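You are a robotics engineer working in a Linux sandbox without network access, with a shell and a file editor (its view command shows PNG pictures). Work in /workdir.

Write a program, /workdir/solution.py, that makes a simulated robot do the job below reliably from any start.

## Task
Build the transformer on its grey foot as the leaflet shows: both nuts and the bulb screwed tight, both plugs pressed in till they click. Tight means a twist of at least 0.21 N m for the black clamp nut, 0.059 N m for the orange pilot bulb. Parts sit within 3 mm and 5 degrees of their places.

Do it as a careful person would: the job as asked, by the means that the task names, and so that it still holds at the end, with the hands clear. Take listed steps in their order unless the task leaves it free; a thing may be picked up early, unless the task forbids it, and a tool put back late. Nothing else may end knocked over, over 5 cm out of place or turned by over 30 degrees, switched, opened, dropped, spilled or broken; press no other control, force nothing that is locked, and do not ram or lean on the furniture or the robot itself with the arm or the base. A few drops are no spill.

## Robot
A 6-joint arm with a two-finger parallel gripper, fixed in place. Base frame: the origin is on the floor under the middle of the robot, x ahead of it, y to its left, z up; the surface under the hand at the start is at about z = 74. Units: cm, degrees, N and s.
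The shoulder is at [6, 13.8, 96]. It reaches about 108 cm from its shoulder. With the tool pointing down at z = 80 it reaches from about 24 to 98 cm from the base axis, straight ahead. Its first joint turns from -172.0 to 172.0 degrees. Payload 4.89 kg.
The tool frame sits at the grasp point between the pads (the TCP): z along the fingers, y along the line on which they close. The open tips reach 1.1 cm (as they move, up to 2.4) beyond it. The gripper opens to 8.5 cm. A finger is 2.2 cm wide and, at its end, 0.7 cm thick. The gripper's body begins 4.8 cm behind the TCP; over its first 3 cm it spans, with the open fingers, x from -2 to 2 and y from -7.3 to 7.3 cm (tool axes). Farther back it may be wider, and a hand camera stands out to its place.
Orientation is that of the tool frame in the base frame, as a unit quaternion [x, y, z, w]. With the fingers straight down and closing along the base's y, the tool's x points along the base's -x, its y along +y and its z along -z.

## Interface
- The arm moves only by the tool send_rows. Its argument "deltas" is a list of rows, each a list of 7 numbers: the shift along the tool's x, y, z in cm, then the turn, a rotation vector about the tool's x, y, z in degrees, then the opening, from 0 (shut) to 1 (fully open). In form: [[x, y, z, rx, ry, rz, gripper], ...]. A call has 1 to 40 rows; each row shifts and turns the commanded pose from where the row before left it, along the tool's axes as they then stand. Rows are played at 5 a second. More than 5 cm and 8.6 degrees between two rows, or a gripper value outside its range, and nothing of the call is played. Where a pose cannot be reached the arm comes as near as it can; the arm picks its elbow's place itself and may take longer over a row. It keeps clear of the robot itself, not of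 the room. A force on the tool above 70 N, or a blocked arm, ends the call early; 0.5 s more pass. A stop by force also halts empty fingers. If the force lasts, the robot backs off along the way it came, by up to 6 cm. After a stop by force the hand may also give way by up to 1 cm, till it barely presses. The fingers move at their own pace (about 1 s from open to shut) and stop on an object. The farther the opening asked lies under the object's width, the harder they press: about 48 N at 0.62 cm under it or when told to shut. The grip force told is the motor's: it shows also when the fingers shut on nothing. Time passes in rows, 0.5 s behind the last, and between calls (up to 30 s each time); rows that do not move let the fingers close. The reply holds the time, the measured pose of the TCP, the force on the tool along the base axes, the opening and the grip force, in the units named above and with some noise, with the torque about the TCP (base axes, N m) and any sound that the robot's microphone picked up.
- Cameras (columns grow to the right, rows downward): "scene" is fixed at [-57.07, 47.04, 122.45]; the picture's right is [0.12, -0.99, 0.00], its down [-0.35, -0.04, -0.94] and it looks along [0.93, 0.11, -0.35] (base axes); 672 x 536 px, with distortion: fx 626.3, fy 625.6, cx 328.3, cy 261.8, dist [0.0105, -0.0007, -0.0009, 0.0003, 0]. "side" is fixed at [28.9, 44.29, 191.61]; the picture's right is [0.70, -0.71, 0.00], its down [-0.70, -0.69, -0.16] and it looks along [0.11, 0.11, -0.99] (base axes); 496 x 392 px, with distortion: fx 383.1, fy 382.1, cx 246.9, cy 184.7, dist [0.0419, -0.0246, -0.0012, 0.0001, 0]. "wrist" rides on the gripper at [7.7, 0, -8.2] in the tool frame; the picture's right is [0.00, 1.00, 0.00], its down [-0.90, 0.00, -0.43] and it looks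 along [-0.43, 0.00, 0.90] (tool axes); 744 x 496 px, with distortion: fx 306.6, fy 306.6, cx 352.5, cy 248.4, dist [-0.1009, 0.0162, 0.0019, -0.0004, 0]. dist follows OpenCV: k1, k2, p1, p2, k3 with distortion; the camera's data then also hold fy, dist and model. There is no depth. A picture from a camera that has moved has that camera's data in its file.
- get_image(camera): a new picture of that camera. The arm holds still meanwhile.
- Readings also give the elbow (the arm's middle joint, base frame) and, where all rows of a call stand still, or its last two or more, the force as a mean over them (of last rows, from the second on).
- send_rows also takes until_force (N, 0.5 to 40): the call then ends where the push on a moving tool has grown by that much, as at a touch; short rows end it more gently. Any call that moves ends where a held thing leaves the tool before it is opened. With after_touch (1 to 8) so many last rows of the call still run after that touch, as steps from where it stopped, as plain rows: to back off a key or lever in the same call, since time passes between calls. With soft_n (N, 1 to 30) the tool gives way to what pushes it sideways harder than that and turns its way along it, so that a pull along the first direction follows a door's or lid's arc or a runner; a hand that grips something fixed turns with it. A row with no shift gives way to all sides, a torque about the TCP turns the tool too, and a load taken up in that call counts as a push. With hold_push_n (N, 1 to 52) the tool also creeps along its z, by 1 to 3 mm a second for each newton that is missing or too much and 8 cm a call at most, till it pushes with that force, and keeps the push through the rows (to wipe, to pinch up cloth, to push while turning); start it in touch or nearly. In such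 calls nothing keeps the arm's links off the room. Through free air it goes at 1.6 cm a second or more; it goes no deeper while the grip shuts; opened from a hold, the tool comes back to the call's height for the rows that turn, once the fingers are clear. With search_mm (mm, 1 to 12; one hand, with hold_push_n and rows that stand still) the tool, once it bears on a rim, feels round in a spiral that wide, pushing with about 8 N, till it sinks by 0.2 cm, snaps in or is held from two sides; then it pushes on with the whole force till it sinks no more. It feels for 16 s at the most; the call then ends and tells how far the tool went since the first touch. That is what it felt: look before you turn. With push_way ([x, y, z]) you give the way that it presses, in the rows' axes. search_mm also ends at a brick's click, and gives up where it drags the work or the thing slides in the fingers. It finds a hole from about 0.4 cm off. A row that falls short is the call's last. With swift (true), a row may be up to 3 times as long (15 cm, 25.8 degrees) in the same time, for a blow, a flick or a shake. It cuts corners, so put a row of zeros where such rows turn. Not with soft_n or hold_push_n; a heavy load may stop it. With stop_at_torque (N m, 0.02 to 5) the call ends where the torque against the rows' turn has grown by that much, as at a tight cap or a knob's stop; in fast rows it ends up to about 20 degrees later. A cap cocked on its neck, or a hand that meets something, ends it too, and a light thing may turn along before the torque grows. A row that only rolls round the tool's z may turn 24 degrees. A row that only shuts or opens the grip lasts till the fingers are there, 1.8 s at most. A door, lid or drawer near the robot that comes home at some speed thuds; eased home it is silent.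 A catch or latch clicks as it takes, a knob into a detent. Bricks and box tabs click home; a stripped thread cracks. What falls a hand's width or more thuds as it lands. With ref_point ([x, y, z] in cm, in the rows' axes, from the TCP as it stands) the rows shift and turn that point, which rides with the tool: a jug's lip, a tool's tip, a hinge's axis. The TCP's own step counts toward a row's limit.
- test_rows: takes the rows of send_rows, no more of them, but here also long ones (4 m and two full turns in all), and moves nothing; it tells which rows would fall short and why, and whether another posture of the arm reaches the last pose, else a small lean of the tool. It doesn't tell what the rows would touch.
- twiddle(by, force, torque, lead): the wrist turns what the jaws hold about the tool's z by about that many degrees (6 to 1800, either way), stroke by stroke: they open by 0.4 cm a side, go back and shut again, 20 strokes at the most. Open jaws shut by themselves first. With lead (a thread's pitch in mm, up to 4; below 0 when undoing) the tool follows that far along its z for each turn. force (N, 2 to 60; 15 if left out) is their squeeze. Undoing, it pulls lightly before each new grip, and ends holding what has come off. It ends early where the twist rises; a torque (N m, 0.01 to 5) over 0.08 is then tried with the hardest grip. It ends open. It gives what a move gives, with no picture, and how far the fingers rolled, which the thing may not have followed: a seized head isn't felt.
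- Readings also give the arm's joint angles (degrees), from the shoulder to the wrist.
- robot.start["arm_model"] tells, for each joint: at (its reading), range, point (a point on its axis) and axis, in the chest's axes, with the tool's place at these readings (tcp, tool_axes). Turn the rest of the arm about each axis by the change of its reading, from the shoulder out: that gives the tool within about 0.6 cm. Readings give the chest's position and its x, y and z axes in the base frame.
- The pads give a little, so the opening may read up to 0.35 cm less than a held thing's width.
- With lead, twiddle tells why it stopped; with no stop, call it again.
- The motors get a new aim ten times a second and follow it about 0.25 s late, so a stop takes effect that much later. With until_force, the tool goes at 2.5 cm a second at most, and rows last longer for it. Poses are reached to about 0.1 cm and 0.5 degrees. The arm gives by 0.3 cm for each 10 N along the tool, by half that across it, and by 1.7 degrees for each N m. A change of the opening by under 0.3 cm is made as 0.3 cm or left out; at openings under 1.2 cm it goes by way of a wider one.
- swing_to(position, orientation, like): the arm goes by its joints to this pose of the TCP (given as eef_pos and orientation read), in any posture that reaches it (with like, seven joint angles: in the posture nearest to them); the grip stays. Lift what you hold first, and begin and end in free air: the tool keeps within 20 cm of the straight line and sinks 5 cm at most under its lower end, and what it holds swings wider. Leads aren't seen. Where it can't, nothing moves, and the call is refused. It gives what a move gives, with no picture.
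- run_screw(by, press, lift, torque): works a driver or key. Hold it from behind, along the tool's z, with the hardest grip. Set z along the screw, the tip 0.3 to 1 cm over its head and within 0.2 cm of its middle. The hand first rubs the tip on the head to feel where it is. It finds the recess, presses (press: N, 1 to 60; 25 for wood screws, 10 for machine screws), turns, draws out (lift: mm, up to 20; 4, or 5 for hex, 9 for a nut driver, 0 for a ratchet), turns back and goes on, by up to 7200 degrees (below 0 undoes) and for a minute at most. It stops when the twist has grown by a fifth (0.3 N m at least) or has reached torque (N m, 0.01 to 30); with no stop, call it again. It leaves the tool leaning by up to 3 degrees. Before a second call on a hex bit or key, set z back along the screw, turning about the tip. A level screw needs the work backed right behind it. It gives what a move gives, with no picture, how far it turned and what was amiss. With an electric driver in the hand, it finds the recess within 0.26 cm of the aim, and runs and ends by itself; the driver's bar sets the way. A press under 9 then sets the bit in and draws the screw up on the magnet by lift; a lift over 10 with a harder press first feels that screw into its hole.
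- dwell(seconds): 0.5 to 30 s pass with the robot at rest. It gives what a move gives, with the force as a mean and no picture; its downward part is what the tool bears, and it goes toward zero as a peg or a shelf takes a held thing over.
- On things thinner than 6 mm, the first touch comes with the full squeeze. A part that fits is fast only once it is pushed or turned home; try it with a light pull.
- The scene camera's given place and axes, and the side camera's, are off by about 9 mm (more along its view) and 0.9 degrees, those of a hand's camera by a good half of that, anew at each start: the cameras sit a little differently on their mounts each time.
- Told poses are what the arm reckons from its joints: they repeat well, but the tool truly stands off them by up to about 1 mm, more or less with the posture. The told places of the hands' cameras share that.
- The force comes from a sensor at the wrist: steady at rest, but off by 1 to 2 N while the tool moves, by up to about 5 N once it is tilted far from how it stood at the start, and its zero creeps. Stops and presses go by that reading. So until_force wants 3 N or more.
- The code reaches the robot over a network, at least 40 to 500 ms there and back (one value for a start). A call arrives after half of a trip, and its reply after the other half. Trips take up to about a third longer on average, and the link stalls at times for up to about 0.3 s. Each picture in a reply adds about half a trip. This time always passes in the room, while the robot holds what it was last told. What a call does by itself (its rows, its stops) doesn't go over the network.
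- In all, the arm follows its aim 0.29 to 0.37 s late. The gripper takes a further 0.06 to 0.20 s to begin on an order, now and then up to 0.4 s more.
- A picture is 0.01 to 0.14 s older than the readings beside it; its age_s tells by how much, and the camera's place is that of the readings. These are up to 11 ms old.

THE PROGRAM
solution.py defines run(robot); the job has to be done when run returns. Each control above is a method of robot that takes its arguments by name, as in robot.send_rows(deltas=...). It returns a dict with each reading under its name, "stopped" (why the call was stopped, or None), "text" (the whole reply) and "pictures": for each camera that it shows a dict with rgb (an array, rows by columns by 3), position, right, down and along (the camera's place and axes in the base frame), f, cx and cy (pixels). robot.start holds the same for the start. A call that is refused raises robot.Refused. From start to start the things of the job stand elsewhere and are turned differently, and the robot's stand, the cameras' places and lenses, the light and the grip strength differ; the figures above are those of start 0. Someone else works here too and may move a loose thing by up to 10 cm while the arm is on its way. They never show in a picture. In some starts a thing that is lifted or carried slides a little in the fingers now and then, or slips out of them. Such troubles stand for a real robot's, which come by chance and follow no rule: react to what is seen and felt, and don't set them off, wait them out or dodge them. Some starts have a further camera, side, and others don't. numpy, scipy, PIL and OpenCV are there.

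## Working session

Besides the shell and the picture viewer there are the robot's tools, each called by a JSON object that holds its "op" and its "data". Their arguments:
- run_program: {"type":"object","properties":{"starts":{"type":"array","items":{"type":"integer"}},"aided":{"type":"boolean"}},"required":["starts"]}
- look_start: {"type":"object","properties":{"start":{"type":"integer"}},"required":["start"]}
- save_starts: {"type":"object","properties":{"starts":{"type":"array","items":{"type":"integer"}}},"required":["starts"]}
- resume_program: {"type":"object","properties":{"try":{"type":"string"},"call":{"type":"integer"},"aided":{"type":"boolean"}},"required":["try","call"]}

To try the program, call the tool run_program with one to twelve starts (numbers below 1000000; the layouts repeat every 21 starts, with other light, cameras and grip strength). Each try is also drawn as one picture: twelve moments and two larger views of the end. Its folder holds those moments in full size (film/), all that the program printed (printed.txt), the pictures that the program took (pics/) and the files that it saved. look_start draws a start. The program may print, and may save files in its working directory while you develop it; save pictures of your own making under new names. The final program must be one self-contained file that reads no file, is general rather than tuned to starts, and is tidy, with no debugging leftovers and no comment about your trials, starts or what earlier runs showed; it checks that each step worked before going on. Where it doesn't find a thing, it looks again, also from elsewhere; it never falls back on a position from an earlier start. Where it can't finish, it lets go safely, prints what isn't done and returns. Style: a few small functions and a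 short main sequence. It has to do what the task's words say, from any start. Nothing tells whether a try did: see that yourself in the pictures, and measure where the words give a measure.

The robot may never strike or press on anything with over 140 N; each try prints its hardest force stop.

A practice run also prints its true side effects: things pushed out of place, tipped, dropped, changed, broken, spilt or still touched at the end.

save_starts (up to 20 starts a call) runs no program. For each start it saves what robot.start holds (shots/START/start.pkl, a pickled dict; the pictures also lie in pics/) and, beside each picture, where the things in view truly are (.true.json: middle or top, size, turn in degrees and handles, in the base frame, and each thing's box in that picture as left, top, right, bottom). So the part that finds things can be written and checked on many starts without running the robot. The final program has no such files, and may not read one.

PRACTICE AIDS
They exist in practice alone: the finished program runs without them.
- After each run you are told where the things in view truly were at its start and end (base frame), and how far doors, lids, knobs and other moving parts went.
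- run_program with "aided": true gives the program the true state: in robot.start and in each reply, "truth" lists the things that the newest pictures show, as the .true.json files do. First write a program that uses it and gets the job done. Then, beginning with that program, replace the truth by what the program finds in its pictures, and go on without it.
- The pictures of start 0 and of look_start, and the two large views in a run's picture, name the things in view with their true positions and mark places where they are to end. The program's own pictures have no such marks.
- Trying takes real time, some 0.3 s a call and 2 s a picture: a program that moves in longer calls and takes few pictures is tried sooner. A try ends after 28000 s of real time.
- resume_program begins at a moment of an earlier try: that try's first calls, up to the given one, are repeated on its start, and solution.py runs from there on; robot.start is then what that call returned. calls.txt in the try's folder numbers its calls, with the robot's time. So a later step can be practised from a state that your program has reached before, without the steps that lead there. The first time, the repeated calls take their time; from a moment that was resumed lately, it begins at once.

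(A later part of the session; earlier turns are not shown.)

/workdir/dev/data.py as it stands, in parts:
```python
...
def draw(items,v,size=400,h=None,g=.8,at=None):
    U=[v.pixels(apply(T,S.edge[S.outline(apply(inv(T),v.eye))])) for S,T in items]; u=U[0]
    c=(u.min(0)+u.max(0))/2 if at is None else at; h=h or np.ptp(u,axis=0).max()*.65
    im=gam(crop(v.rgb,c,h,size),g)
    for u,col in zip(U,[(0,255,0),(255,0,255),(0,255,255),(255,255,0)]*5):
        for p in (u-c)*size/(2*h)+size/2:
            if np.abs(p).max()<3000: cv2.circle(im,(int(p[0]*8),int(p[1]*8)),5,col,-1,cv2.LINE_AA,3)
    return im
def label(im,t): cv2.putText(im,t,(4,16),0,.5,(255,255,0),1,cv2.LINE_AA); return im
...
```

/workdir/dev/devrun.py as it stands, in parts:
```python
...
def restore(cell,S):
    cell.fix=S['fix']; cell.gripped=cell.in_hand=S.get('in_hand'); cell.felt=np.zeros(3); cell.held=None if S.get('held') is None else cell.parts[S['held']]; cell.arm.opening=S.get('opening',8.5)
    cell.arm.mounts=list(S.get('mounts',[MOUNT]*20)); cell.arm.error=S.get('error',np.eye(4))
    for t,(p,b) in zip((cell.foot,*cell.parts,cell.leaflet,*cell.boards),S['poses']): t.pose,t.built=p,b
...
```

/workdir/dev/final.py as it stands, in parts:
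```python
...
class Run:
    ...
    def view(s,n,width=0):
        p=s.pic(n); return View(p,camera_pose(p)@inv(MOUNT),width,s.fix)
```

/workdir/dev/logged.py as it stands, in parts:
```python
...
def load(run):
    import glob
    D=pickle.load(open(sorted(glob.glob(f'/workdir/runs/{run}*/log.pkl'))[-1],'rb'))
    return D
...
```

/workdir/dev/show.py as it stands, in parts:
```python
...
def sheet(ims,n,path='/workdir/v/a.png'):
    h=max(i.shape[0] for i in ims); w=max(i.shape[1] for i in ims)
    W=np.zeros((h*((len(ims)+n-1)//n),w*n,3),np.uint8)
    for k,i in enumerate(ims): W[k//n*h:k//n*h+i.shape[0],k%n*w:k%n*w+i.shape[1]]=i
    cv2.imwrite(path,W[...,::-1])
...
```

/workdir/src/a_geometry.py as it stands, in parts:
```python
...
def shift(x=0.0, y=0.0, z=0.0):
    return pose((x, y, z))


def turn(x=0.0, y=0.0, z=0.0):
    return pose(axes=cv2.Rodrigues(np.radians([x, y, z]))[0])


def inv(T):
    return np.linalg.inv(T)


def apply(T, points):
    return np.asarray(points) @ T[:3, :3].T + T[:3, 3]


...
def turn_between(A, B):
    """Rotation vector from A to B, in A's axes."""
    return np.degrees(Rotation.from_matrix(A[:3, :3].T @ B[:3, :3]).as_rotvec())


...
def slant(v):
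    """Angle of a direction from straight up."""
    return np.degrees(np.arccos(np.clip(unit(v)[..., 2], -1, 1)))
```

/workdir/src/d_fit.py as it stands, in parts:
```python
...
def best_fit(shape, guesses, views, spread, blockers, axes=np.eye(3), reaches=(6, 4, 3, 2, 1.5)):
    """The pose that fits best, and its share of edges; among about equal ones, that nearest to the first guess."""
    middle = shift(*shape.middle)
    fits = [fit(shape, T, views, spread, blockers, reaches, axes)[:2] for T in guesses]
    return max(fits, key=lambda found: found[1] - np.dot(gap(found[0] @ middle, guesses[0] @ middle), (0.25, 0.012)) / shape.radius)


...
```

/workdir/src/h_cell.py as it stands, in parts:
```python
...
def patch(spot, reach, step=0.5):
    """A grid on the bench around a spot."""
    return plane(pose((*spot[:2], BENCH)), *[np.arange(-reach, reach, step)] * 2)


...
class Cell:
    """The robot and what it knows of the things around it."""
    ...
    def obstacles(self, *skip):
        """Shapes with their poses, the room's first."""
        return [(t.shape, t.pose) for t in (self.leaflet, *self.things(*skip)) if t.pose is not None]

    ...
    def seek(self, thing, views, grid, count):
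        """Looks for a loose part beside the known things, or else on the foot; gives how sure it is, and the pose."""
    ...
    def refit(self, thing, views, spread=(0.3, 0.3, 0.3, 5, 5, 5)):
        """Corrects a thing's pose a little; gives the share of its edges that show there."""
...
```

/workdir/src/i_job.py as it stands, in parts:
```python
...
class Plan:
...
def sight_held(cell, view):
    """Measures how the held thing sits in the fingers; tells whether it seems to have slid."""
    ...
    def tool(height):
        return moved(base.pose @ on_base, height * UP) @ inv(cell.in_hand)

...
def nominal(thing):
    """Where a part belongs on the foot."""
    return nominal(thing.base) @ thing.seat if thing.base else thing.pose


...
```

{"op": "run_program", "data": {"starts": [714753,338910,90990,161363,815324,221014,311047,916831,760962,986102,208121,124410]}}

```text
start 714753: the program ran to its end; ended at 1247 s after 426 calls; force stops 0; side effects: none; picture: runs/042_start714753/film.png
truly, at the start (base frame, cm): transformer foot middle [70.4, 11.0, 81.3], turned -176.0 degrees; iron core middle [56.6, 33.6, 78.8], turned -51.0 degrees; blue coil middle [96.3, 40.0, 76.6], turned 52.0 degrees; red coil middle [48.9, -40.8, 77.2], turned -79.0 degrees; iron yoke middle [57.0, 44.9, 75.9], turned -144.0 degrees; rubber saddle middle [41.7, 13.1, 74.7], turned -168.0 degrees; clamp bar middle [73.2, 47.5, 76.2], turned -59.0 degrees; black clamp nut middle [73.8, -39.1, 75.7], turned 157.0 degrees; black clamp nut middle [68.1, -7.1, 74.8], turned -12.0 degrees; yellow link plug middle [77.8, -44.8, 74.9], turned 161.0 degrees; white bulb holder middle [75.5, -13.7, 74.9], turned 104.0 degrees; orange pilot bulb middle [60.6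, -28.6, 75.8], turned -86.0 degrees; left transformer parts board middle [62.9, 41.4, 74.8], turned -59.0 degrees
truly, at the end (base frame, cm): transformer foot middle [70.4, 11.0, 81.3], turned -176.0 degrees; iron core middle [70.4, 10.0, 79.7], turned 4.0 degrees; blue coil middle [73.8, 12.2, 80.4], turned -177.0 degrees; red coil middle [66.8, 11.8, 80.4], turned -177.0 degrees; iron yoke middle [70.4, 10.0, 84.6], turned -176.0 degrees; rubber saddle middle [70.3, 10.0, 85.5], turned -176.0 degrees; clamp bar middle [70.4, 10.0, 86.7], turned 4.0 degrees; black clamp nut middle [62.2, 9.4, 88.0], turned -174.0 degrees; black clamp nut middle [78.6, 10.6, 88.0], turned 5.0 degrees; yellow link plug middle [73.7, 15.2, 79.8], turned 3.0 degrees; white bulb holder middle [66.6, 14.8, 80.3], turned 3.0 degrees; orange pilot bulb middle [66.6, 14.8, 83.2], turned -157.0 degrees; left transformer parts board middle [62.9, 41.4, 74.8], turned -59.0 degrees
The transformer is built.

start 338910: the program ran to its end; ended at 1193 s after 430 calls; force stops 0; side effects: none; picture: runs/042_start338910/film.png
truly, at the start (base frame, cm): transformer foot middle [48.2, 58.0, 81.3], turned -3.0 degrees; iron core middle [18.0, 43.7, 78.8], turned -25.0 degrees; blue coil middle [42.2, 35.6, 76.6], turned -49.0 degrees; red coil middle [67.4, 65.2, 77.5], turned 8.0 degrees; iron yoke middle [15.2, 86.1, 75.0], turned 42.0 degrees; rubber saddle middle [2.7, 56.8, 75.6], turned -127.0 degrees; clamp bar middle [8.8, 69.7, 76.2], turned 16.0 degrees; black clamp nut middle [57.6, 35.0, 74.8], turned 115.0 degrees; black clamp nut middle [89.7, 45.8, 75.7], turned -20.0 degrees; yellow link plug middle [73.9, 40.0, 75.8], turned -5.0 degrees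; white bulb holder middle [72.0, 64.8, 75.8], turned 17.0 degrees; orange pilot bulb middle [68.0, 48.3, 74.9], turned -110.0 degrees; left transformer parts board middle [12.0, 58.2, 74.8], turned 16.0 degrees
truly, at the end (base frame, cm): transformer foot middle [48.2, 58.0, 81.3], turned -3.0 degrees; iron core middle [48.3, 59.0, 79.7], turned -3.0 degrees; blue coil middle [44.7, 57.2, 80.4], turned -2.0 degrees; red coil middle [51.6, 56.9, 80.4], turned -5.0 degrees; iron yoke middle [48.3, 59.0, 84.6], turned -3.0 degrees; rubber saddle middle [48.3, 59.1, 85.5], turned 177.0 degrees; clamp bar middle [48.2, 59.0, 86.7], turned -3.0 degrees; black clamp nut middle [40.0, 59.4, 88.0], turned 89.0 degrees; black clamp nut middle [56.4, 58.6, 88.0], turned 2.0 degrees; yellow link plug middle [44.5, 54.2, 79.8], turned 178.0 degrees; white bulb holder middle [51.3, 53.9, 80.3], turned 175.0 degrees; orange pilot bulb middle [51.3, 53.9, 83.2], turned -93.0 degrees; transformer leaflet middle [49.6, 83.3, 87.3], turned 0.0 degrees; right transformer parts board middle [81.0, 55.7, 75.2], turned 10.0 degrees
Trouble: the hand does not get at the yoke.
Stopped: no free way.
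The transformer is built.

start 90990: the program ran to its end; ended at 1529 s after 569 calls; force stops 0; side effects: none; picture: runs/042_start90990/film.png
truly, at the start (base frame, cm): transformer foot middle [70.4, 11.0, 81.3], turned -176.0 degrees; iron core middle [56.6, 33.6, 78.8], turned -51.0 degrees; blue coil middle [96.3, 40.0, 76.6], turned 52.0 degrees; red coil middle [48.9, -40.8, 77.2], turned -79.0 degrees; iron yoke middle [57.0, 44.9, 75.9], turned -144.0 degrees; rubber saddle middle [41.7, 13.1, 74.7], turned -168.0 degrees; clamp bar middle [73.2, 47.5, 76.2], turned -59.0 degrees; black clamp nut middle [73.8, -39.1, 75.7], turned 157.0 degrees; black clamp nut middle [68.1, -7.1, 74.8], turned -12.0 degrees; yellow link plug middle [77.8, -44.8, 74.9], turned 161.0 degrees; white bulb holder middle [75.5, -13.7, 74.9], turned 104.0 degrees; orange pilot bulb middle [60.6, -28.6, 75.8], turned -86.0 degrees; right transformer parts board middle [66.6, -28.8, 75.2], turned -88.0 degrees
truly, at the end (base frame, cm): transformer foot middle [70.4, 11.0, 81.3], turned -176.0 degrees; iron core middle [70.4, 10.0, 79.7], turned 4.0 degrees; blue coil middle [73.7, 12.2, 80.4], turned -175.0 degrees; red coil middle [66.8, 11.8, 80.4], turned -176.0 degrees; iron yoke middle [70.4, 10.0, 84.6], turned -176.0 degrees; rubber saddle middle [70.4, 10.0, 85.5], turned -176.0 degrees; clamp bar middle [70.5, 10.1, 86.7], turned 4.0 degrees; black clamp nut middle [62.2, 9.4, 88.0], turned -173.0 degrees; black clamp nut middle [78.6, 10.6, 88.0], turned 6.0 degrees; yellow link plug middle [73.7, 15.1, 80.5], turned 19.0 degrees; white bulb holder middle [75.5, -13.7, 74.9], turned 104.0 degrees; orange pilot bulb middle [60.8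, -36.6, 76.7], turned -142.0 degrees; right transformer parts board middle [66.6, -28.8, 75.2], turned -88.0 degrees
Trouble: the arm stopped on its way: stopped in row 4: the held thing left the tool; the commanded pose is now the measured one.
Trouble: the plug does not sit in its place.
Trouble: the plug is not to be found.
Trouble: the plug is not to be found.
Trouble: the plug is not to be found.
Trouble: the plug is not to be found.
Trouble: the plug is not to be found.
Not mounted: plug, holder, bulb.

start 161363: the program ran to its end; ended at 1213 s after 418 calls; force stops 0; side effects: none; picture: runs/042_start161363/film.png
truly, at the start (base frame, cm): transformer foot middle [58.7, -44.4, 81.3], turned -23.0 degrees; iron core middle [73.8, -38.0, 77.9], turned 127.0 degrees; blue coil middle [72.0, -17.6, 77.5], turned 36.0 degrees; red coil middle [30.8, -83.8, 77.5], turned -38.0 degrees; iron yoke middle [81.9, 0.6, 75.5], turned 21.0 degrees; rubber saddle middle [81.2, -14.9, 75.6], turned 152.0 degrees; clamp bar middle [86.4, -27.4, 76.2], turned -135.0 degrees; black clamp nut middle [41.7, -57.1, 75.0], turned 25.0 degrees; black clamp nut middle [19.4, -66.5, 75.7], turned 58.0 degrees; yellow link plug middle [33.9, -48.0, 74.9], turned -10.0 degrees; white bulb holder middle [34.6, -37.6, 74.9], turned -104.0 degrees; orange pilot bulb middle [21.6, -54.9, 74.9], turned 112.0 degrees; right transformer parts board middle [33.8, -68.5, 75.2], turned -134.0 degrees
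truly, at the end (base frame, cm): transformer foot middle [58.7, -44.4, 81.3], turned -23.0 degrees; iron core middle [59.1, -43.5, 79.7], turned 157.0 degrees; blue coil middle [55.1, -44.0, 80.4], turned -24.0 degrees; red coil middle [61.6, -46.6, 80.4], turned -24.0 degrees; iron yoke middle [59.1, -43.5, 84.6], turned -23.0 degrees; rubber saddle middle [59.0, -43.5, 85.5], turned 157.0 degrees; clamp bar middle [59.1, -43.5, 86.7], turned 157.0 degrees; black clamp nut middle [66.7, -46.7, 88.0], turned 93.0 degrees; black clamp nut middle [51.6, -40.3, 88.0], turned 67.0 degrees; yellow link plug middle [53.9, -46.8, 79.8], turned 156.0 degrees; white bulb holder middle [60.4, -49.4, 80.3], turned 156.0 degrees; orange pilot bulb middle [60.4, -49.4, 83.2], turned -22.0 degrees; right transformer parts board middle [33.8, -68.5, 75.2], turned -134.0 degrees
The transformer is built.

start 815324: the program ran to its end; ended at 1191 s after 425 calls; force stops 0; side effects: none; picture: runs/042_start815324/film.png
truly, at the start (base frame, cm): transformer foot middle [58.7, -44.4, 81.3], turned -23.0 degrees; iron core middle [73.8, -38.0, 77.9], turned 127.0 degrees; blue coil middle [72.0, -17.6, 77.5], turned 36.0 degrees; red coil middle [30.8, -83.8, 77.5], turned -38.0 degrees; iron yoke middle [81.9, 0.6, 75.5], turned 21.0 degrees; rubber saddle middle [81.2, -14.9, 75.6], turned 152.0 degrees; clamp bar middle [86.4, -27.4, 76.2], turned -135.0 degrees; black clamp nut middle [41.7, -57.1, 75.0], turned 25.0 degrees; black clamp nut middle [19.4, -66.5, 75.7], turned 58.0 degrees; yellow link plug middle [33.9, -48.0, 74.9], turned -10.0 degrees; white bulb holder middle [34.6, -37.6, 74.9], turned -104.0 degrees; orange pilot bulb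 middle [21.6, -54.9, 74.9], turned 112.0 degrees; left transformer parts board middle [77.9, -18.9, 74.8], turned -135.0 degrees
truly, at the end (base frame, cm): transformer foot middle [58.7, -44.4, 81.3], turned -23.0 degrees; iron core middle [59.2, -43.5, 79.7], turned 157.0 degrees; blue coil middle [55.2, -44.0, 80.4], turned -23.0 degrees; red coil middle [61.6, -46.7, 80.4], turned -24.0 degrees; iron yoke middle [59.2, -43.5, 84.6], turned -23.0 degrees; rubber saddle middle [59.2, -43.5, 85.5], turned 157.0 degrees; clamp bar middle [59.1, -43.5, 86.7], turned 157.0 degrees; black clamp nut middle [66.7, -46.7, 88.0], turned 102.0 degrees; black clamp nut middle [51.6, -40.3, 88.0], turned 68.0 degrees; yellow link plug middle [54.0, -46.8, 79.8], turned 157.0 degrees; white bulb holder middle [60.4, -49.5, 80.3], turned 156.0 degrees; orange pilot bulb middle [60.5, -49.4, 83.2], turned 37.0 degrees; left transformer parts board middle [77.9, -18.9, 74.8], turned -135.0 degrees
The transformer is built.

start 221014: the program ran to its end; ended at 1217 s after 407 calls; force stops 0; side effects: none; picture: runs/042_start221014/film.png
truly, at the start (base frame, cm): transformer foot middle [63.2, -7.6, 81.3], turned -63.0 degrees; iron core middle [66.8, 44.8, 77.9], turned 177.0 degrees; blue coil middle [58.8, 18.4, 77.5], turned 163.0 degrees; red coil middle [71.3, -51.0, 77.5], turned 120.0 degrees; iron yoke middle [51.2, 20.4, 75.9], turned -100.0 degrees; rubber saddle middle [46.6, 31.0, 75.6], turned -171.0 degrees; clamp bar middle [73.7, 28.2, 76.2], turned -94.0 degrees; black clamp nut middle [80.1, -45.9, 74.8], turned 97.0 degrees; black clamp nut middle [59.2, -57.2, 75.3], turned -92.0 degrees; yellow link plug middle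 [43.4, -47.4, 74.9], turned -28.0 degrees; white bulb holder middle [56.5, -49.0, 75.9], turned 165.0 degrees; orange pilot bulb middle [75.8, -28.3, 74.9], turned 66.0 degrees; right transformer parts board middle [61.5, -43.6, 75.2], turned -84.0 degrees
truly, at the end (base frame, cm): transformer foot middle [63.2, -7.6, 81.3], turned -63.0 degrees; iron core middle [64.0, -7.2, 79.7], turned 117.0 degrees; blue coil middle [60.7, -5.0, 80.4], turned -62.0 degrees; red coil middle [63.8, -11.3, 80.4], turned -64.0 degrees; iron yoke middle [64.1, -7.3, 84.6], turned 117.0 degrees; rubber saddle middle [64.1, -7.2, 85.5], turned 117.0 degrees; clamp bar middle [64.1, -7.1, 86.7], turned 117.0 degrees; black clamp nut middle [60.3, 0.1, 88.0], turned 37.0 degrees; black clamp nut middle [67.8, -14.5, 88.0], turned -95.0 degrees; yellow link plug middle [58.0, -6.5, 79.8], turned 118.0 degrees; white bulb holder middle [61.1, -12.6, 80.3], turned 116.0 degrees; orange pilot bulb middle [61.1, -12.6, 83.2], turned -158.0 degrees; right transformer parts board middle [61.5, -43.6, 75.2], turned -84.0 degrees
The transformer is built.

start 311047: the program ran to its end; ended at 1414 s after 481 calls; force stops 0; side effects: none; picture: runs/042_start311047/film.png
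truly, at the start (base frame, cm): transformer foot middle [41.8, 58.9, 81.3], turned -14.0 degrees; iron core middle [-1.1, 57.1, 78.8], turned 130.0 degrees; blue coil middle [18.0, 32.9, 76.6], turned 76.0 degrees; red coil middle [96.3, 49.6, 76.6], turned 70.0 degrees; iron yoke middle [34.4, 37.7, 75.0], turned 70.0 degrees; rubber saddle middle [24.9, 63.7, 74.7], turned -130.0 degrees; clamp bar middle [8.2, 70.6, 76.2], turned 7.0 degrees; black clamp nut middle [63.1, 62.2, 75.0], turned 47.0 degrees; black clamp nut middle [85.8, 67.3, 75.7], turned -174.0 degrees; yellow link plug middle [66.6, 53.3, 75.8], turned 23.0 degrees; white bulb holder middle [62.2, 57.4, 75.4], turned -178.0 degrees; orange pilot bulb middle [59.2, 53.6, 74.9], turned 118.0 degrees
truly, at the end (base frame, cm): transformer foot middle [41.8, 58.9, 81.3], turned -14.0 degrees; iron core middle [42.0, 59.9, 79.7], turned -15.0 degrees; blue coil middle [38.2, 58.9, 80.4], turned -14.0 degrees; red coil middle [44.9, 57.1, 80.4], turned -15.0 degrees; iron yoke middle [42.0, 59.8, 84.6], turned -15.0 degrees; rubber saddle middle [42.0, 59.8, 85.5], turned 165.0 degrees; clamp bar middle [42.0, 59.9, 86.7], turned -14.0 degrees; black clamp nut middle [34.1, 61.9, 88.0], turned 12.0 degrees; black clamp nut middle [50.0, 57.9, 88.0], turned 168.0 degrees; yellow link plug middle [37.5, 55.9, 79.8], turned 166.0 degrees; white bulb holder middle [44.2, 54.1, 80.3], turned 165.0 degrees; orange pilot bulb middle [44.2, 54.1, 83.2], turned -123.0 degrees
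The transformer is built.

start 916831: the program ran to its end; ended at 1307 s after 416 calls; force stops 1, the hardest at 70 N; side effects: none; picture: runs/042_start916831/film.png
truly, at the start (base frame, cm): transformer foot middle [59.6, 45.5, 81.3], turned -126.0 degrees; iron core middle [50.6, 84.9, 77.9], turned 94.0 degrees; blue coil middle [19.2, 64.5, 77.5], turned -89.0 degrees; red coil middle [54.6, 23.1, 76.6], turned -21.0 degrees; iron yoke middle [35.5, 45.3, 75.0], turned -141.0 degrees; rubber saddle middle [21.0, 51.4, 75.2], turned -174.0 degrees; clamp bar middle [42.2, 72.3, 76.2], turned -45.0 degrees; black clamp nut middle [74.7, 34.5, 75.7], turned -106.0 degrees; black clamp nut middle [75.0, 41.8, 74.8], turned -40.0 degrees; yellow link plug middle [85.9, 8.7, 75.8], turned -28.0 degrees; white bulb holder middle [85.0, 31.2, 75.8], turned 136.0 degrees; orange pilot bulb middle [92.0, 23.7, 75.8], turned -111.0 degrees; left transformer parts board middle [33.7, 63.9, 74.8], turned -45.0 degrees
truly, at the end (base frame, cm): transformer foot middle [59.6, 45.5, 81.3], turned -126.0 degrees; iron core middle [60.4, 44.9, 79.7], turned -126.0 degrees; blue coil middle [61.0, 48.9, 80.4], turned -126.0 degrees; red coil middle [56.8, 43.2, 80.4], turned -127.0 degrees; iron yoke middle [60.5, 44.9, 84.6], turned -126.0 degrees; rubber saddle middle [60.4, 44.9, 85.5], turned -126.0 degrees; clamp bar middle [60.5, 44.9, 86.7], turned -126.0 degrees; black clamp nut middle [55.5, 38.3, 88.0], turned -100.0 degrees; black clamp nut middle [65.3, 51.5, 88.0], turned 0.0 degrees; yellow link plug middle [58.6, 50.7, 79.8], turned 54.0 degrees; white bulb holder middle [54.4, 45.1, 80.3], turned 53.0 degrees; orange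 pilot bulb middle [54.4, 45.1, 83.2], turned -174.0 degrees; left transformer parts board middle [33.7, 63.9, 74.8], turned -45.0 degrees
The transformer is built.

start 760962: the program ran to its end; ended at 1146 s after 410 calls; force stops 1, the hardest at 70 N; side effects: none; picture: runs/042_start760962/film.png
truly, at the start (base frame, cm): transformer foot middle [40.1, 60.5, 81.3], turned -3.0 degrees; iron core middle [29.6, 42.4, 77.9], turned -54.0 degrees; blue coil middle [-4.0, 40.0, 77.2], turned -30.0 degrees; red coil middle [54.3, 32.2, 76.6], turned -29.0 degrees; iron yoke middle [15.8, 55.4, 75.9], turned -6.0 degrees; rubber saddle middle [17.2, 69.1, 75.2], turned 80.0 degrees; clamp bar middle [4.3, 71.1, 76.2], turned 10.0 degrees; black clamp nut middle [68.8, 58.7, 75.7], turned -39.0 degrees; black clamp nut middle [94.2, 54.4, 75.7], turned 81.0 degrees; yellow link plug middle [45.3, 45.9, 74.9], turned -171.0 degrees; white bulb holder middle [70.4, 50.3, 75.8], turned 98.0 degrees; orange pilot bulb middle [56.8, 55.0, 74.9], turned 153.0 degrees; left transformer parts board middle [6.3, 59.2, 74.8], turned 10.0 degrees; blue t-shirt middle [-31.5, 35.7, 78.4], its own corners (two of the hem, then the upper outer ends) [[-32.7, 42.7, 74.1], [-32.3, 21.6, 74.9], [-37.7, 30.4, 74.1], [-36.6, 34.2, 74.1]], the middle of its top edge [-38.8, 28.7, 74.1], 14% lying open
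truly, at the end (base frame, cm): transformer foot middle [40.1, 60.5, 81.3], turned -3.0 degrees; iron core middle [40.1, 61.5, 79.7], turned 177.0 degrees; blue coil middle [36.5, 59.7, 80.4], turned -4.0 degrees; red coil middle [43.5, 59.3, 80.4], turned -5.0 degrees; iron yoke middle [40.1, 61.5, 84.6], turned -3.0 degrees; rubber saddle middle [40.0, 61.5, 85.5], turned -3.0 degrees; clamp bar middle [40.2, 61.5, 86.7], turned -3.0 degrees; black clamp nut middle [32.0, 62.0, 88.0], turned -30.0 degrees; black clamp nut middle [48.3, 61.0, 88.0], turned 93.0 degrees; yellow link plug middle [36.4, 56.7, 79.8], turned 176.0 degrees; white bulb holder middle [43.3, 56.3, 80.3], turned 175.0 degrees; orange pilot bulb middle [43.3, 56.3, 83.2], turned -112.0 degrees; left transformer parts board middle [6.3, 59.2, 74.8], turned 10.0 degrees; blue t-shirt middle [-31.5, 35.7, 78.4], its own corners (two of the hem, then the upper outer ends) [[-32.7, 42.7, 74.1], [-32.3, 21.6, 74.9], [-37.7, 30.4, 74.1], [-36.6, 34.2, 74.1]], the middle of its top edge [-38.8, 28.7, 74.1], 14% lying open
The transformer is built.

start 986102: the program ran to its end; ended at 1784 s after 699 calls; force stops 0; side effects: none; picture: runs/042_start986102/film.png
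truly, at the start (base frame, cm): transformer foot middle [71.9, 18.0, 81.3], turned 74.0 degrees; iron core middle [64.8, 36.9, 78.8], turned -31.0 degrees; blue coil middle [48.6, 25.9, 76.6], turned -166.0 degrees; red coil middle [91.0, -13.8, 76.6], turned 171.0 degrees; iron yoke middle [47.4, 56.9, 75.5], turned -123.0 degrees; rubber saddle middle [59.3, 63.2, 75.2], turned 152.0 degrees; clamp bar middle [78.2, 49.8, 76.2], turned -87.0 degrees; black clamp nut middle [76.8, -34.2, 74.8], turned -87.0 degrees; black clamp nut middle [77.6, -9.9, 75.7], turned 58.0 degrees; yellow link plug middle [55.8, 19.0, 74.9], turned 59.0 degrees; white bulb holder middle [54.4, 11.3, 74.9], turned -27.0 degrees; orange pilot bulb middle [66.3, -34.7, 74.9], turned 66.0 degrees; right transformer parts board middle [66.6, -19.6, 75.2], turned -82.0 degrees
truly, at the end (base frame, cm): transformer foot middle [71.9, 18.0, 81.3], turned 73.0 degrees; iron core middle [70.9, 18.3, 79.7], turned 74.0 degrees; blue coil middle [71.8, 14.4, 80.4], turned 74.0 degrees; red coil middle [73.8, 21.2, 80.4], turned 73.0 degrees; iron yoke middle [70.9, 18.4, 84.6], turned -106.0 degrees; rubber saddle middle [70.9, 18.3, 85.5], turned -106.0 degrees; clamp bar middle [70.9, 18.3, 86.7], turned -107.0 degrees; black clamp nut middle [68.6, 10.5, 88.0], turned 19.0 degrees; black clamp nut middle [73.2, 26.2, 88.0], turned 61.0 degrees; yellow link plug middle [74.7, 13.6, 79.8], turned 74.0 degrees; white bulb holder middle [76.7, 20.3, 80.3], turned 73.0 degrees; orange pilot bulb middle [76.7, 20.3, 83.2], turned -167.0 degrees; right transformer parts board middle [66.5, -19.5, 75.2], turned -82.0 degrees
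Trouble: the core does not go in.
Trouble: the arm stopped on its way: stopped in row 5: the held thing left the tool; the commanded pose is now the measured one.
Trouble: the arm stopped on its way: stopped in row 4: the held thing left the tool; the commanded pose is now the measured one.
Trouble: the arm stopped on its way: stopped in row 6: the held thing left the tool; the commanded pose is now the measured one.
Trouble: the yoke does not come along.
The transformer is built.

start 208121: the program ran to its end; ended at 1793 s after 682 calls; force stops 1, the hardest at 74 N; side effects: none; picture: runs/042_start208121/film.png
truly, at the start (base frame, cm): transformer foot middle [35.8, 57.5, 81.3], turned -68.0 degrees; iron core middle [6.9, 45.2, 78.8], turned -3.0 degrees; blue coil middle [-9.8, 39.3, 77.1], turned 38.0 degrees; red coil middle [63.5, 63.8, 77.5], turned 116.0 degrees; iron yoke middle [26.4, 37.1, 75.0], turned 158.0 degrees; rubber saddle middle [16.2, 54.1, 75.2], turned 37.0 degrees; clamp bar middle [2.7, 69.6, 76.2], turned -1.0 degrees; black clamp nut middle [81.7, 48.3, 75.7], turned -16.0 degrees; black clamp nut middle [73.5, 60.7, 75.7], turned -151.0 degrees; yellow link plug middle [78.1, 46.5, 75.8], turned 21.0 degrees; white bulb holder middle [69.9, 50.9, 75.8], turned -151.0 degrees; orange pilot bulb middle [74.2, 78.2, 74.9], turned 77.0 degrees; left transformer parts board middle [2.5, 57.6, 74.8], turned -1.0 degrees
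truly, at the end (base frame, cm): transformer foot middle [35.8, 57.5, 81.3], turned -67.0 degrees; iron core middle [36.7, 57.9, 79.7], turned 112.0 degrees; blue coil middle [33.6, 60.3, 80.4], turned -66.0 degrees; red coil middle [36.2, 53.8, 80.4], turned -67.0 degrees; iron yoke middle [36.7, 57.9, 84.6], turned -68.0 degrees; rubber saddle middle [36.7, 58.0, 85.5], turned 112.0 degrees; clamp bar middle [36.7, 57.8, 86.7], turned 113.0 degrees; black clamp nut middle [39.9, 50.3, 88.0], turned 58.0 degrees; black clamp nut middle [33.6, 65.5, 88.0], turned -95.0 degrees; yellow link plug middle [30.8, 59.1, 79.8], turned 114.0 degrees; white bulb holder middle [33.4, 52.7, 80.3], turned 113.0 degrees; orange pilot bulb middle [102.9, 72.6, 74.9], turned -103.0 degrees; left transformer parts board middle [2.5, 57.6, 74.8], turned -1.0 degrees
Trouble: there is no way to take the bulb.
Trouble: the bulb is not to be found.
Trouble: the bulb is not to be found.
Trouble: the bulb is not to be found.
Trouble: the bulb is not to be found.
Trouble: the bulb is not to be found.
Trouble: the bulb is not to be found.
Trouble: the bulb is not to be found.
Trouble: the bulb is not to be found.
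Not mounted: bulb.

start 124410: the program ran to its end; ended at 1266 s after 409 calls; force stops 0; side effects: none; picture: runs/042_start124410/film.png
truly, at the start (base frame, cm): transformer foot middle [40.1, 60.5, 81.3], turned -3.0 degrees; iron core middle [29.6, 42.4, 77.9], turned -54.0 degrees; blue coil middle [-4.0, 40.0, 77.2], turned -30.0 degrees; red coil middle [54.3, 32.2, 76.6], turned -29.0 degrees; iron yoke middle [15.8, 55.4, 75.9], turned -6.0 degrees; rubber saddle middle [17.2, 69.1, 75.2], turned 80.0 degrees; clamp bar middle [4.3, 71.1, 76.2], turned 10.0 degrees; black clamp nut middle [68.8, 58.7, 75.7], turned -39.0 degrees; black clamp nut middle [94.2, 54.4, 75.7], turned 81.0 degrees; yellow link plug middle [45.3, 45.9, 74.9], turned -171.0 degrees; white bulb holder middle [70.4, 50.3, 75.8], turned 98.0 degrees; orange pilot bulb middle [56.8, 55.0, 74.9], turned 153.0 degrees; left transformer parts board middle [6.3, 59.2, 74.8], turned 10.0 degrees
truly, at the end (base frame, cm): transformer foot middle [40.1, 60.5, 81.3], turned -3.0 degrees; iron core middle [40.2, 61.5, 79.7], turned 176.0 degrees; blue coil middle [36.5, 59.8, 80.4], turned -3.0 degrees; red coil middle [43.6, 59.3, 80.4], turned -4.0 degrees; iron yoke middle [40.2, 61.6, 84.6], turned -3.0 degrees; rubber saddle middle [40.1, 61.6, 85.5], turned -3.0 degrees; clamp bar middle [40.2, 61.5, 86.7], turned -4.0 degrees; black clamp nut middle [31.9, 62.0, 88.0], turned -92.0 degrees; black clamp nut middle [48.3, 61.1, 88.0], turned 23.0 degrees; yellow link plug middle [36.4, 56.8, 79.8], turned 177.0 degrees; white bulb holder middle [43.4, 56.3, 80.3], turned 176.0 degrees; orange pilot bulb middle [43.4, 56.3, 83.2], turned -113.0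 degrees; left transformer parts board middle [6.3, 59.2, 74.8], turned 10.0 degrees
The transformer is built.
```

```bash
cd /workdir; cat dev/fl.py dev/final.py dev/rebuild.py; ls runs/042_start90990/pics | wc -l; sed -n 1,3p runs/042_start90990/calls.txt; grep -n "search_mm\|twiddle\|left the tool" runs/042_start90990/calls.txt | cut -c1-200
```

```text
# fl.py RUN size halfwidth cx cy from to : pictures of a final-build run
from final import *
R=Run(sys.argv[1]); size,h,cx,cy,a,b=map(int,sys.argv[2:8])
T={int(l.split()[0]):l.split()[1] for l in open(R.d+'/calls.txt')}
ims=[label(gam(crop(R.pic(n)['rgb'],np.array([cx,cy]),h,size) if h else cv2.resize(R.pic(n)['rgb'],(size,size*2//3),interpolation=cv2.INTER_AREA),.8),f'{n} {T[n]}') for n in R.calls if a<=n<=b]
sheet(ims,min(len(ims),1200//size))
# views from the pics/ folder of a run of the final build, by call number
from data import *
import glob,json
class Run:
    def __init__(s,prefix):
        s.d=sorted(glob.glob(f'/workdir/runs/{prefix}*'))[-1]
        calls=[int(l.split()[0]) for l in open(s.d+'/calls.txt') if 'get_image' in l]
        files=sorted((f for f in glob.glob(s.d+'/pics/*_wrist.json') if '/000_' not in f),key=lambda f:int(f.split('/')[-1].split('_')[0]))
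        s.files=dict(zip(calls,files)); s.calls=calls; s.fix=np.eye(4)
    def pic(s,n):
        f=s.files[n]; p=json.load(open(f)); p['rgb']=cv2.imread(f[:-4]+'png')[...,::-1].copy(); return p
    def view(s,n,width=0):
        p=s.pic(n); return View(p,camera_pose(p)@inv(MOUNT),width,s.fix)
# rebuild.py RUN : state after the survey of a final-build run, from its pictures -> v/RUN.pkl
from final import *
from devrun import state
R=Run(sys.argv[1]); cell=Cell(Fake); it=iter(R.calls); cell.travel=lambda T:None
def look():
    p=R.pic(next(it)); return View(p,camera_pose(p)@inv(MOUNT),OPEN,cell.fix)
cell.look=look; cell.look_at=lambda *a,**k:look()
p=json.load(open(R.d+'/pics/000_scene.json')); p['rgb']=cv2.imread(R.d+'/pics/000_scene.png')[...,::-1].copy()
class Rb: start={'pictures':{'scene':p}}
cell.arm.robot=Rb
cell.survey(cell.find_furniture()); print(*(f'{p.name} {p.middle.round(1) if p.pose is not None else None};' for p in (cell.foot,*cell.parts)))
pickle.dump(state(cell),open(f'/workdir/v/{sys.argv[1]}.pkl','wb'))
420
1 3.3 s send_rows
2 3.6 s get_image
3 6.4 s send_rows
262:262 656.7 s twiddle
263:263 722.3 s twiddle
264:264 759.0 s twiddle
300:300 894.6 s twiddle
301:301 961.4 s twiddle
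302:302 998.1 s twiddle
```

View /workdir/runs/042_start90990/film.png

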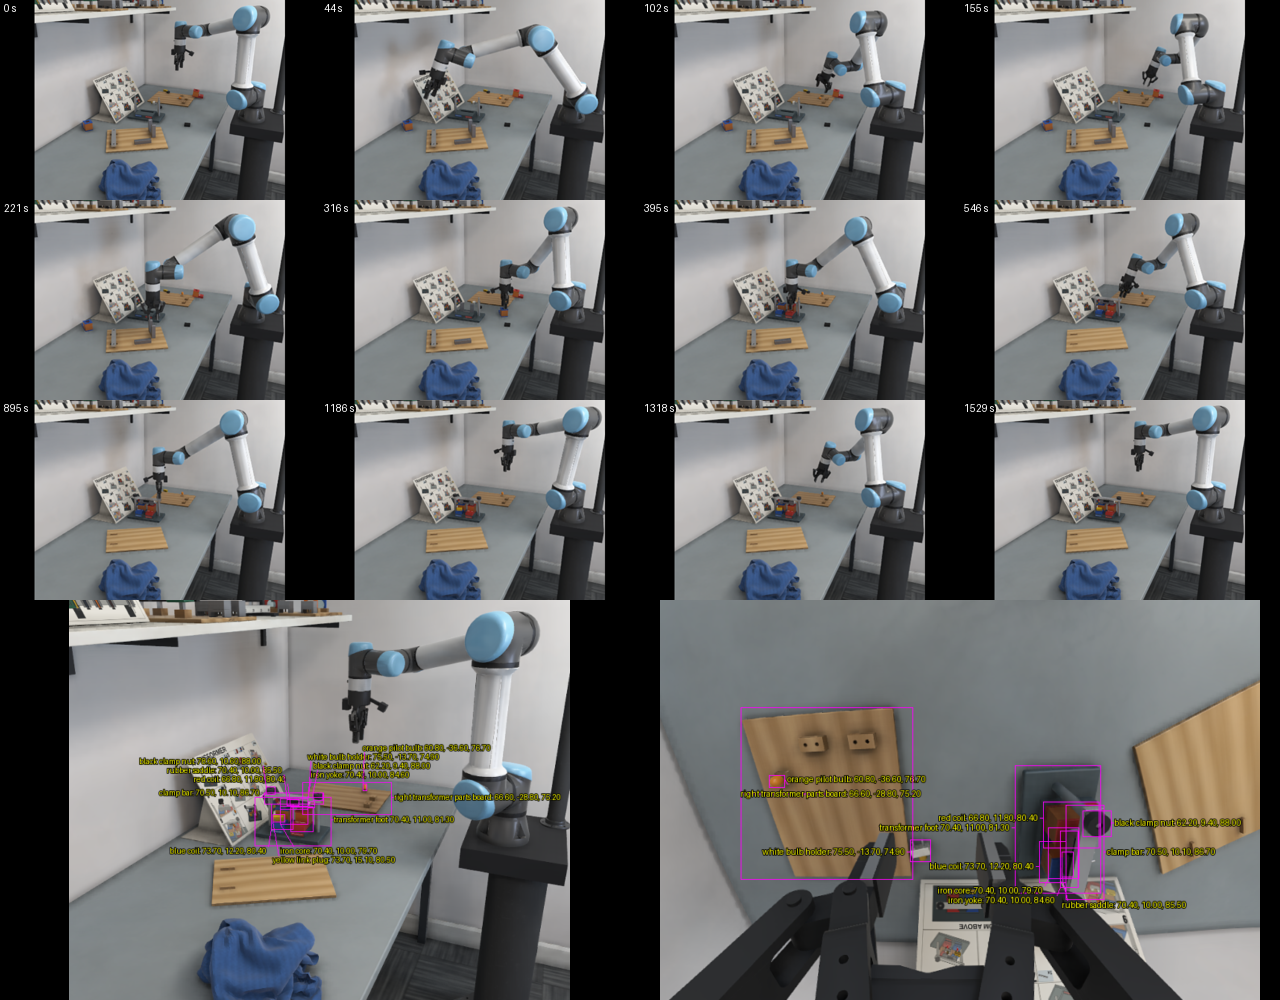

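```bash
cd /workdir/dev && python fl.py 042_start90990 300 110 352 250 312 385; sed -n 312,372p ../runs/042_start90990/calls.txt | awk '{printf "%s:%s:%s ",$1,$2,substr($4,1,4)}'
```

```text
312:1015.4:get_ 313:1020.2:send 314:1020.5:get_ 315:1025.0:send 316:1030.9:send 317:1031.3:get_ 318:1033.2:send 319:1035.9:send 320:1037.9:send 321:1040.1:send 322:1047.3:send 323:1047.5:get_ 324:1050.1:send 325:1053.9:send 326:1055.1:send 327:1056.8:send 328:1057.1:get_ 329:1058.9:send 330:1060.8:send 331:1064.8:send 332:1069.0:send 333:1071.4:send 334:1073.4:send 335:1073.8:get_ 336:1077.5:send 337:1077.8:get_ 338:1079.4:send 339:1081.4:send 340:1083.0:send 341:1084.4:send 342:1086.2:send 343:1086.5:get_ 344:1089.6:send 345:1089.8:get_ 346:1093.3:send 347:1093.6:get_ 348:1097.2:send 349:1097.5:get_ 350:1101.8:send 351:1102.0:get_ 352:1105.4:send 353:1105.7:get_ 354:1108.9:send 355:1109.3:get_ 356:1114.2:send 357:1114.5:get_ 358:1115.1:get_ 359:1120.3:send 360:1120.6:get_ 361:1122.5:send 362:1122.8:get_ 363:1126.1:send 364:1126.4:get_ 365:1132.0:send 366:1132.3:get_ 367:1136.6:send 368:1136.9:get_ 369:1141.9:send 370:1142.3:get_ 371:1148.7:send 372:1149.0:get_ 
```

View /workdir/v/a.png

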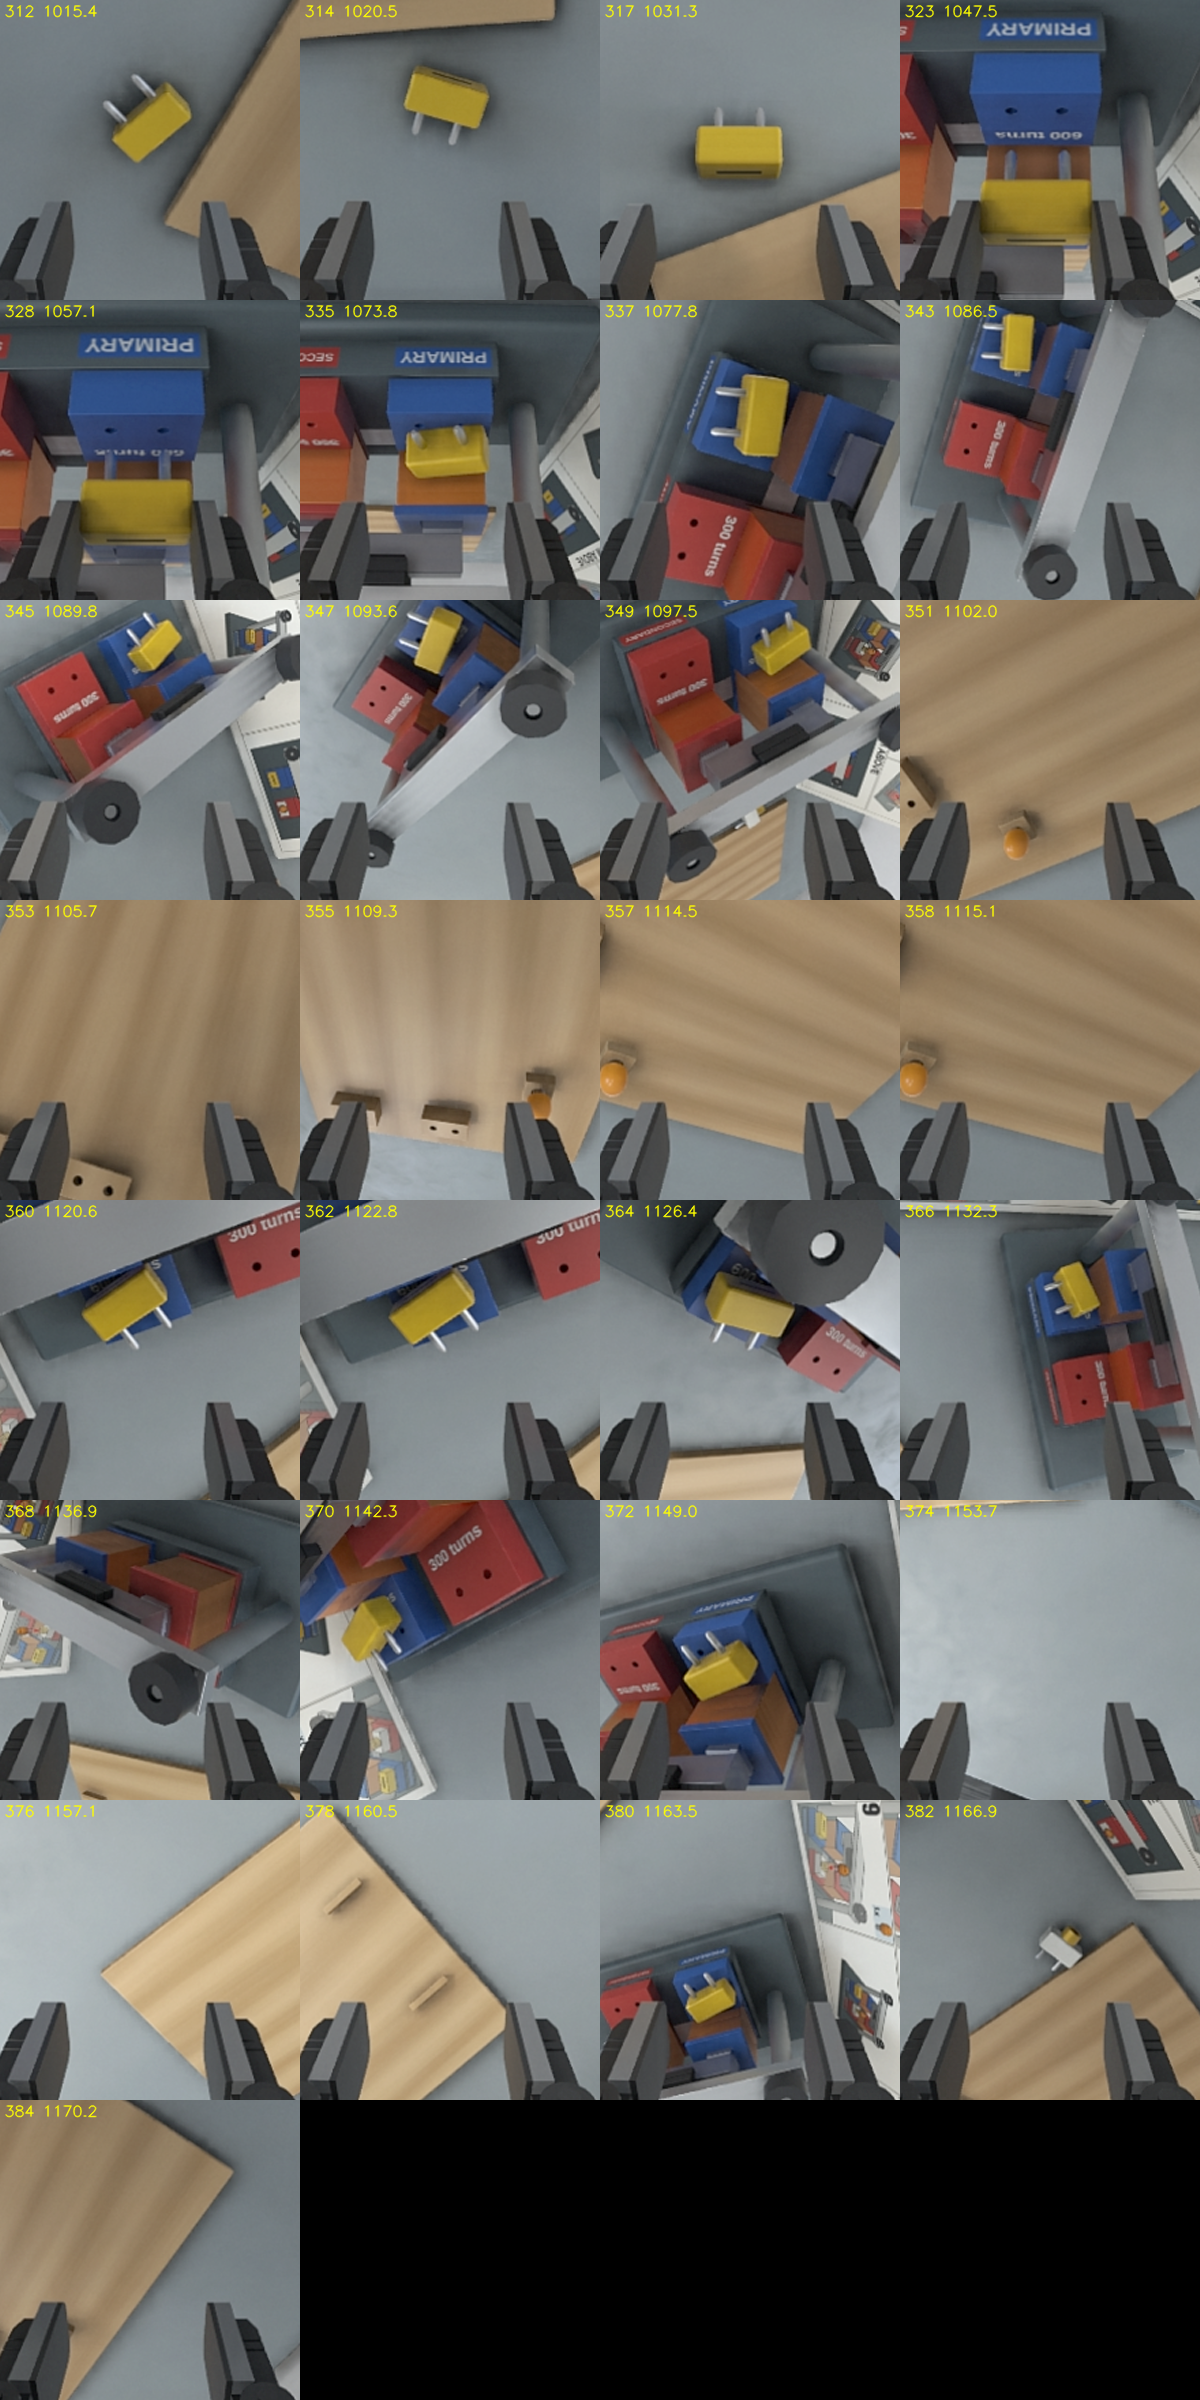

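```bash
cd /workdir/dev && OMP_NUM_THREADS=1 python rebuild.py 042_start90990 && cat > t.py <<'E'
from final import *
from devrun import *
R=Run('042_start90990'); cell=Cell(Fake); restore(cell,pickle.load(open('/workdir/v/042_start90990.pkl','rb'))); R.fix=cell.fix
for p in cell.parts[:8]: p.pose,p.built=nominal(p),True
plug=cell.parts[8]
V=[R.view(n,w) for n,w in ((312,4.1),(314,4.1),(317,5.2))]
print(cell.seek(plug,V[:2],patch(plug.middle,16),2)[0], cell.refit(plug,V))
v=V[2]; G=inv(v.tool@shift(z=5))@plug.pose; print(G)
# centred between the pads
G[1,3]=0; ims=[]
cell.held=plug; cell.gripped=cell.in_hand=G; cell.felt=np.zeros(3); cell.arm.grips=lambda:True
for n in (323,328):
    v=R.view(n,3.6); ims.append(label(draw([(plug.shape,v.tool@G)],v,400,40),f'{n} nominal'))
    print(sight_held(cell,v)); T=v.tool@cell.gripped
    ims.append(label(draw([(plug.shape,T),(cell.parts[1].shape,cell.parts[1].pose)],v,400,50),f'{n} fit'))
    print('in coil',inv(nominal(plug))@T[:,3],turn_between(nominal(plug),T),turn_between(nominal(plug)@turn(z=180),T), 'lean',slant(-v.tool[:3,2]))
    for a in range(-30,31,6):
        m=shift(*apply(G,plug.shape.middle))
        T2,s=best_fit(plug.shape,[v.tool@m@shift(x,0,z)@turn(y=a)@inv(m)@G for x in(0,-.3,.3) for z in(0,-.3,.3,.6)],[v],(.2,.02,.2,.2,.3,.2),cell.obstacles()[1:],v.tool[:3,:3])
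        print('   ',a,round(s,2),apply(inv(v.tool)@T2,plug.shape.middle)-m[:3,3],'tips',apply(inv(nominal(plug))@T2,(0,0,-1.4)))
sheet(ims,2)
E
OMP_NUM_THREADS=1 python t.py
```

```text
foot [70.3 11.  81.4]; core [56.5 33.6 78.8]; blue coil [96.3 40.  76.6]; red coil [ 48.9 -40.8  77.3]; yoke [56.9 44.9 75.9]; saddle [41.7 13.1 74.8]; bar [73.1 47.5 76.2]; nut [68.  -7.2 74.8]; nut [ 73.7 -39.2  75.7]; plug [ 77.7 -44.8  74.9]; holder [ 75.4 -13.8  74.9]; bulb [ 60.6 -28.6  75.8];
1.3055098303930692 0.949468085106383
[[-0.01  0.79 -0.62  0.57]
 [ 1.    0.02  0.01 -0.03]
 [ 0.01 -0.62 -0.79  3.26]
 [ 0.    0.    0.    1.  ]]
   slid? 0.26 0.9
   held [0.1  0.02 0.19] [-0.02  1.02  0.  ] 0.9
True
in coil [-0.03 -0.04  2.98  1.  ] [ -0.95   1.73 178.85] [ 1.11  0.61 -1.14] lean 38.09524498763179
    -30 0.64 [-0.18  0.01  0.05] tips [0.01 0.9  2.07]
    -24 0.58 [-0.14  0.01  0.07] tips [0.01 0.73 1.96]
    -18 0.57 [ 0.04  0.01 -0.14] tips [0.   0.3  1.95]
    -12 0.59 [ 0.2   0.01 -0.31] tips [-0.   -0.09  1.95]
    -6 0.78 [-0.23 -0.    0.65] tips [0.02 0.67 1.43]
    0 0.91 [0.07 0.02 0.23] tips [-0.01 -0.    1.57]
    6 0.84 [0.05 0.02 0.39] tips [-0.01 -0.05  1.46]
    12 0.69 [0.1  0.02 0.43] tips [-0.01 -0.22  1.43]
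    18 0.82 [0.06 0.01 0.68] tips [-0.   -0.2   1.29]
    24 0.8 [0.08 0.01 0.75] tips [-0.   -0.33  1.29]
    30 0.62 [0.34 0.01 0.1 ] tips [ 0.   -1.09  1.72]
   held [-0.    0.01  0.  ] [ 0.    0.04 -0.01] 0.88
False
in coil [ 0.02 -0.04  2.08  1.  ] [ -0.85  -0.78 178.83] [-0.5   0.54 -1.17] lean 39.705104627224394
    -30 0.68 [0.25 0.01 0.56] tips [0.05 0.92 0.55]
    -24 0.74 [0.29 0.02 0.56] tips [0.04 0.74 0.43]
    -18 0.73 [0.39 0.01 0.47] tips [0.05 0.45 0.38]
    -12 0.72 [0.52 0.   0.33] tips [0.05 0.1  0.36]
    -6 0.78 [-0.27 -0.    0.7 ] tips [0.06 0.78 0.55]
    0 0.88 [0.02 0.01 0.31] tips [0.04 0.14 0.65]
    6 0.83 [0.07 0.02 0.35] tips [ 0.03 -0.04  0.59]
    12 0.69 [0.17 0.01 0.31] tips [ 0.04 -0.3   0.58]
    18 0.76 [0.04 0.   0.7 ] tips [ 0.05 -0.12  0.39]
    24 0.71 [0.44 0.   0.07] tips [ 0.05 -0.99  0.68]
    30 0.67 [ 0.45  0.01 -0.07] tips [ 0.04 -1.24  0.86]
```

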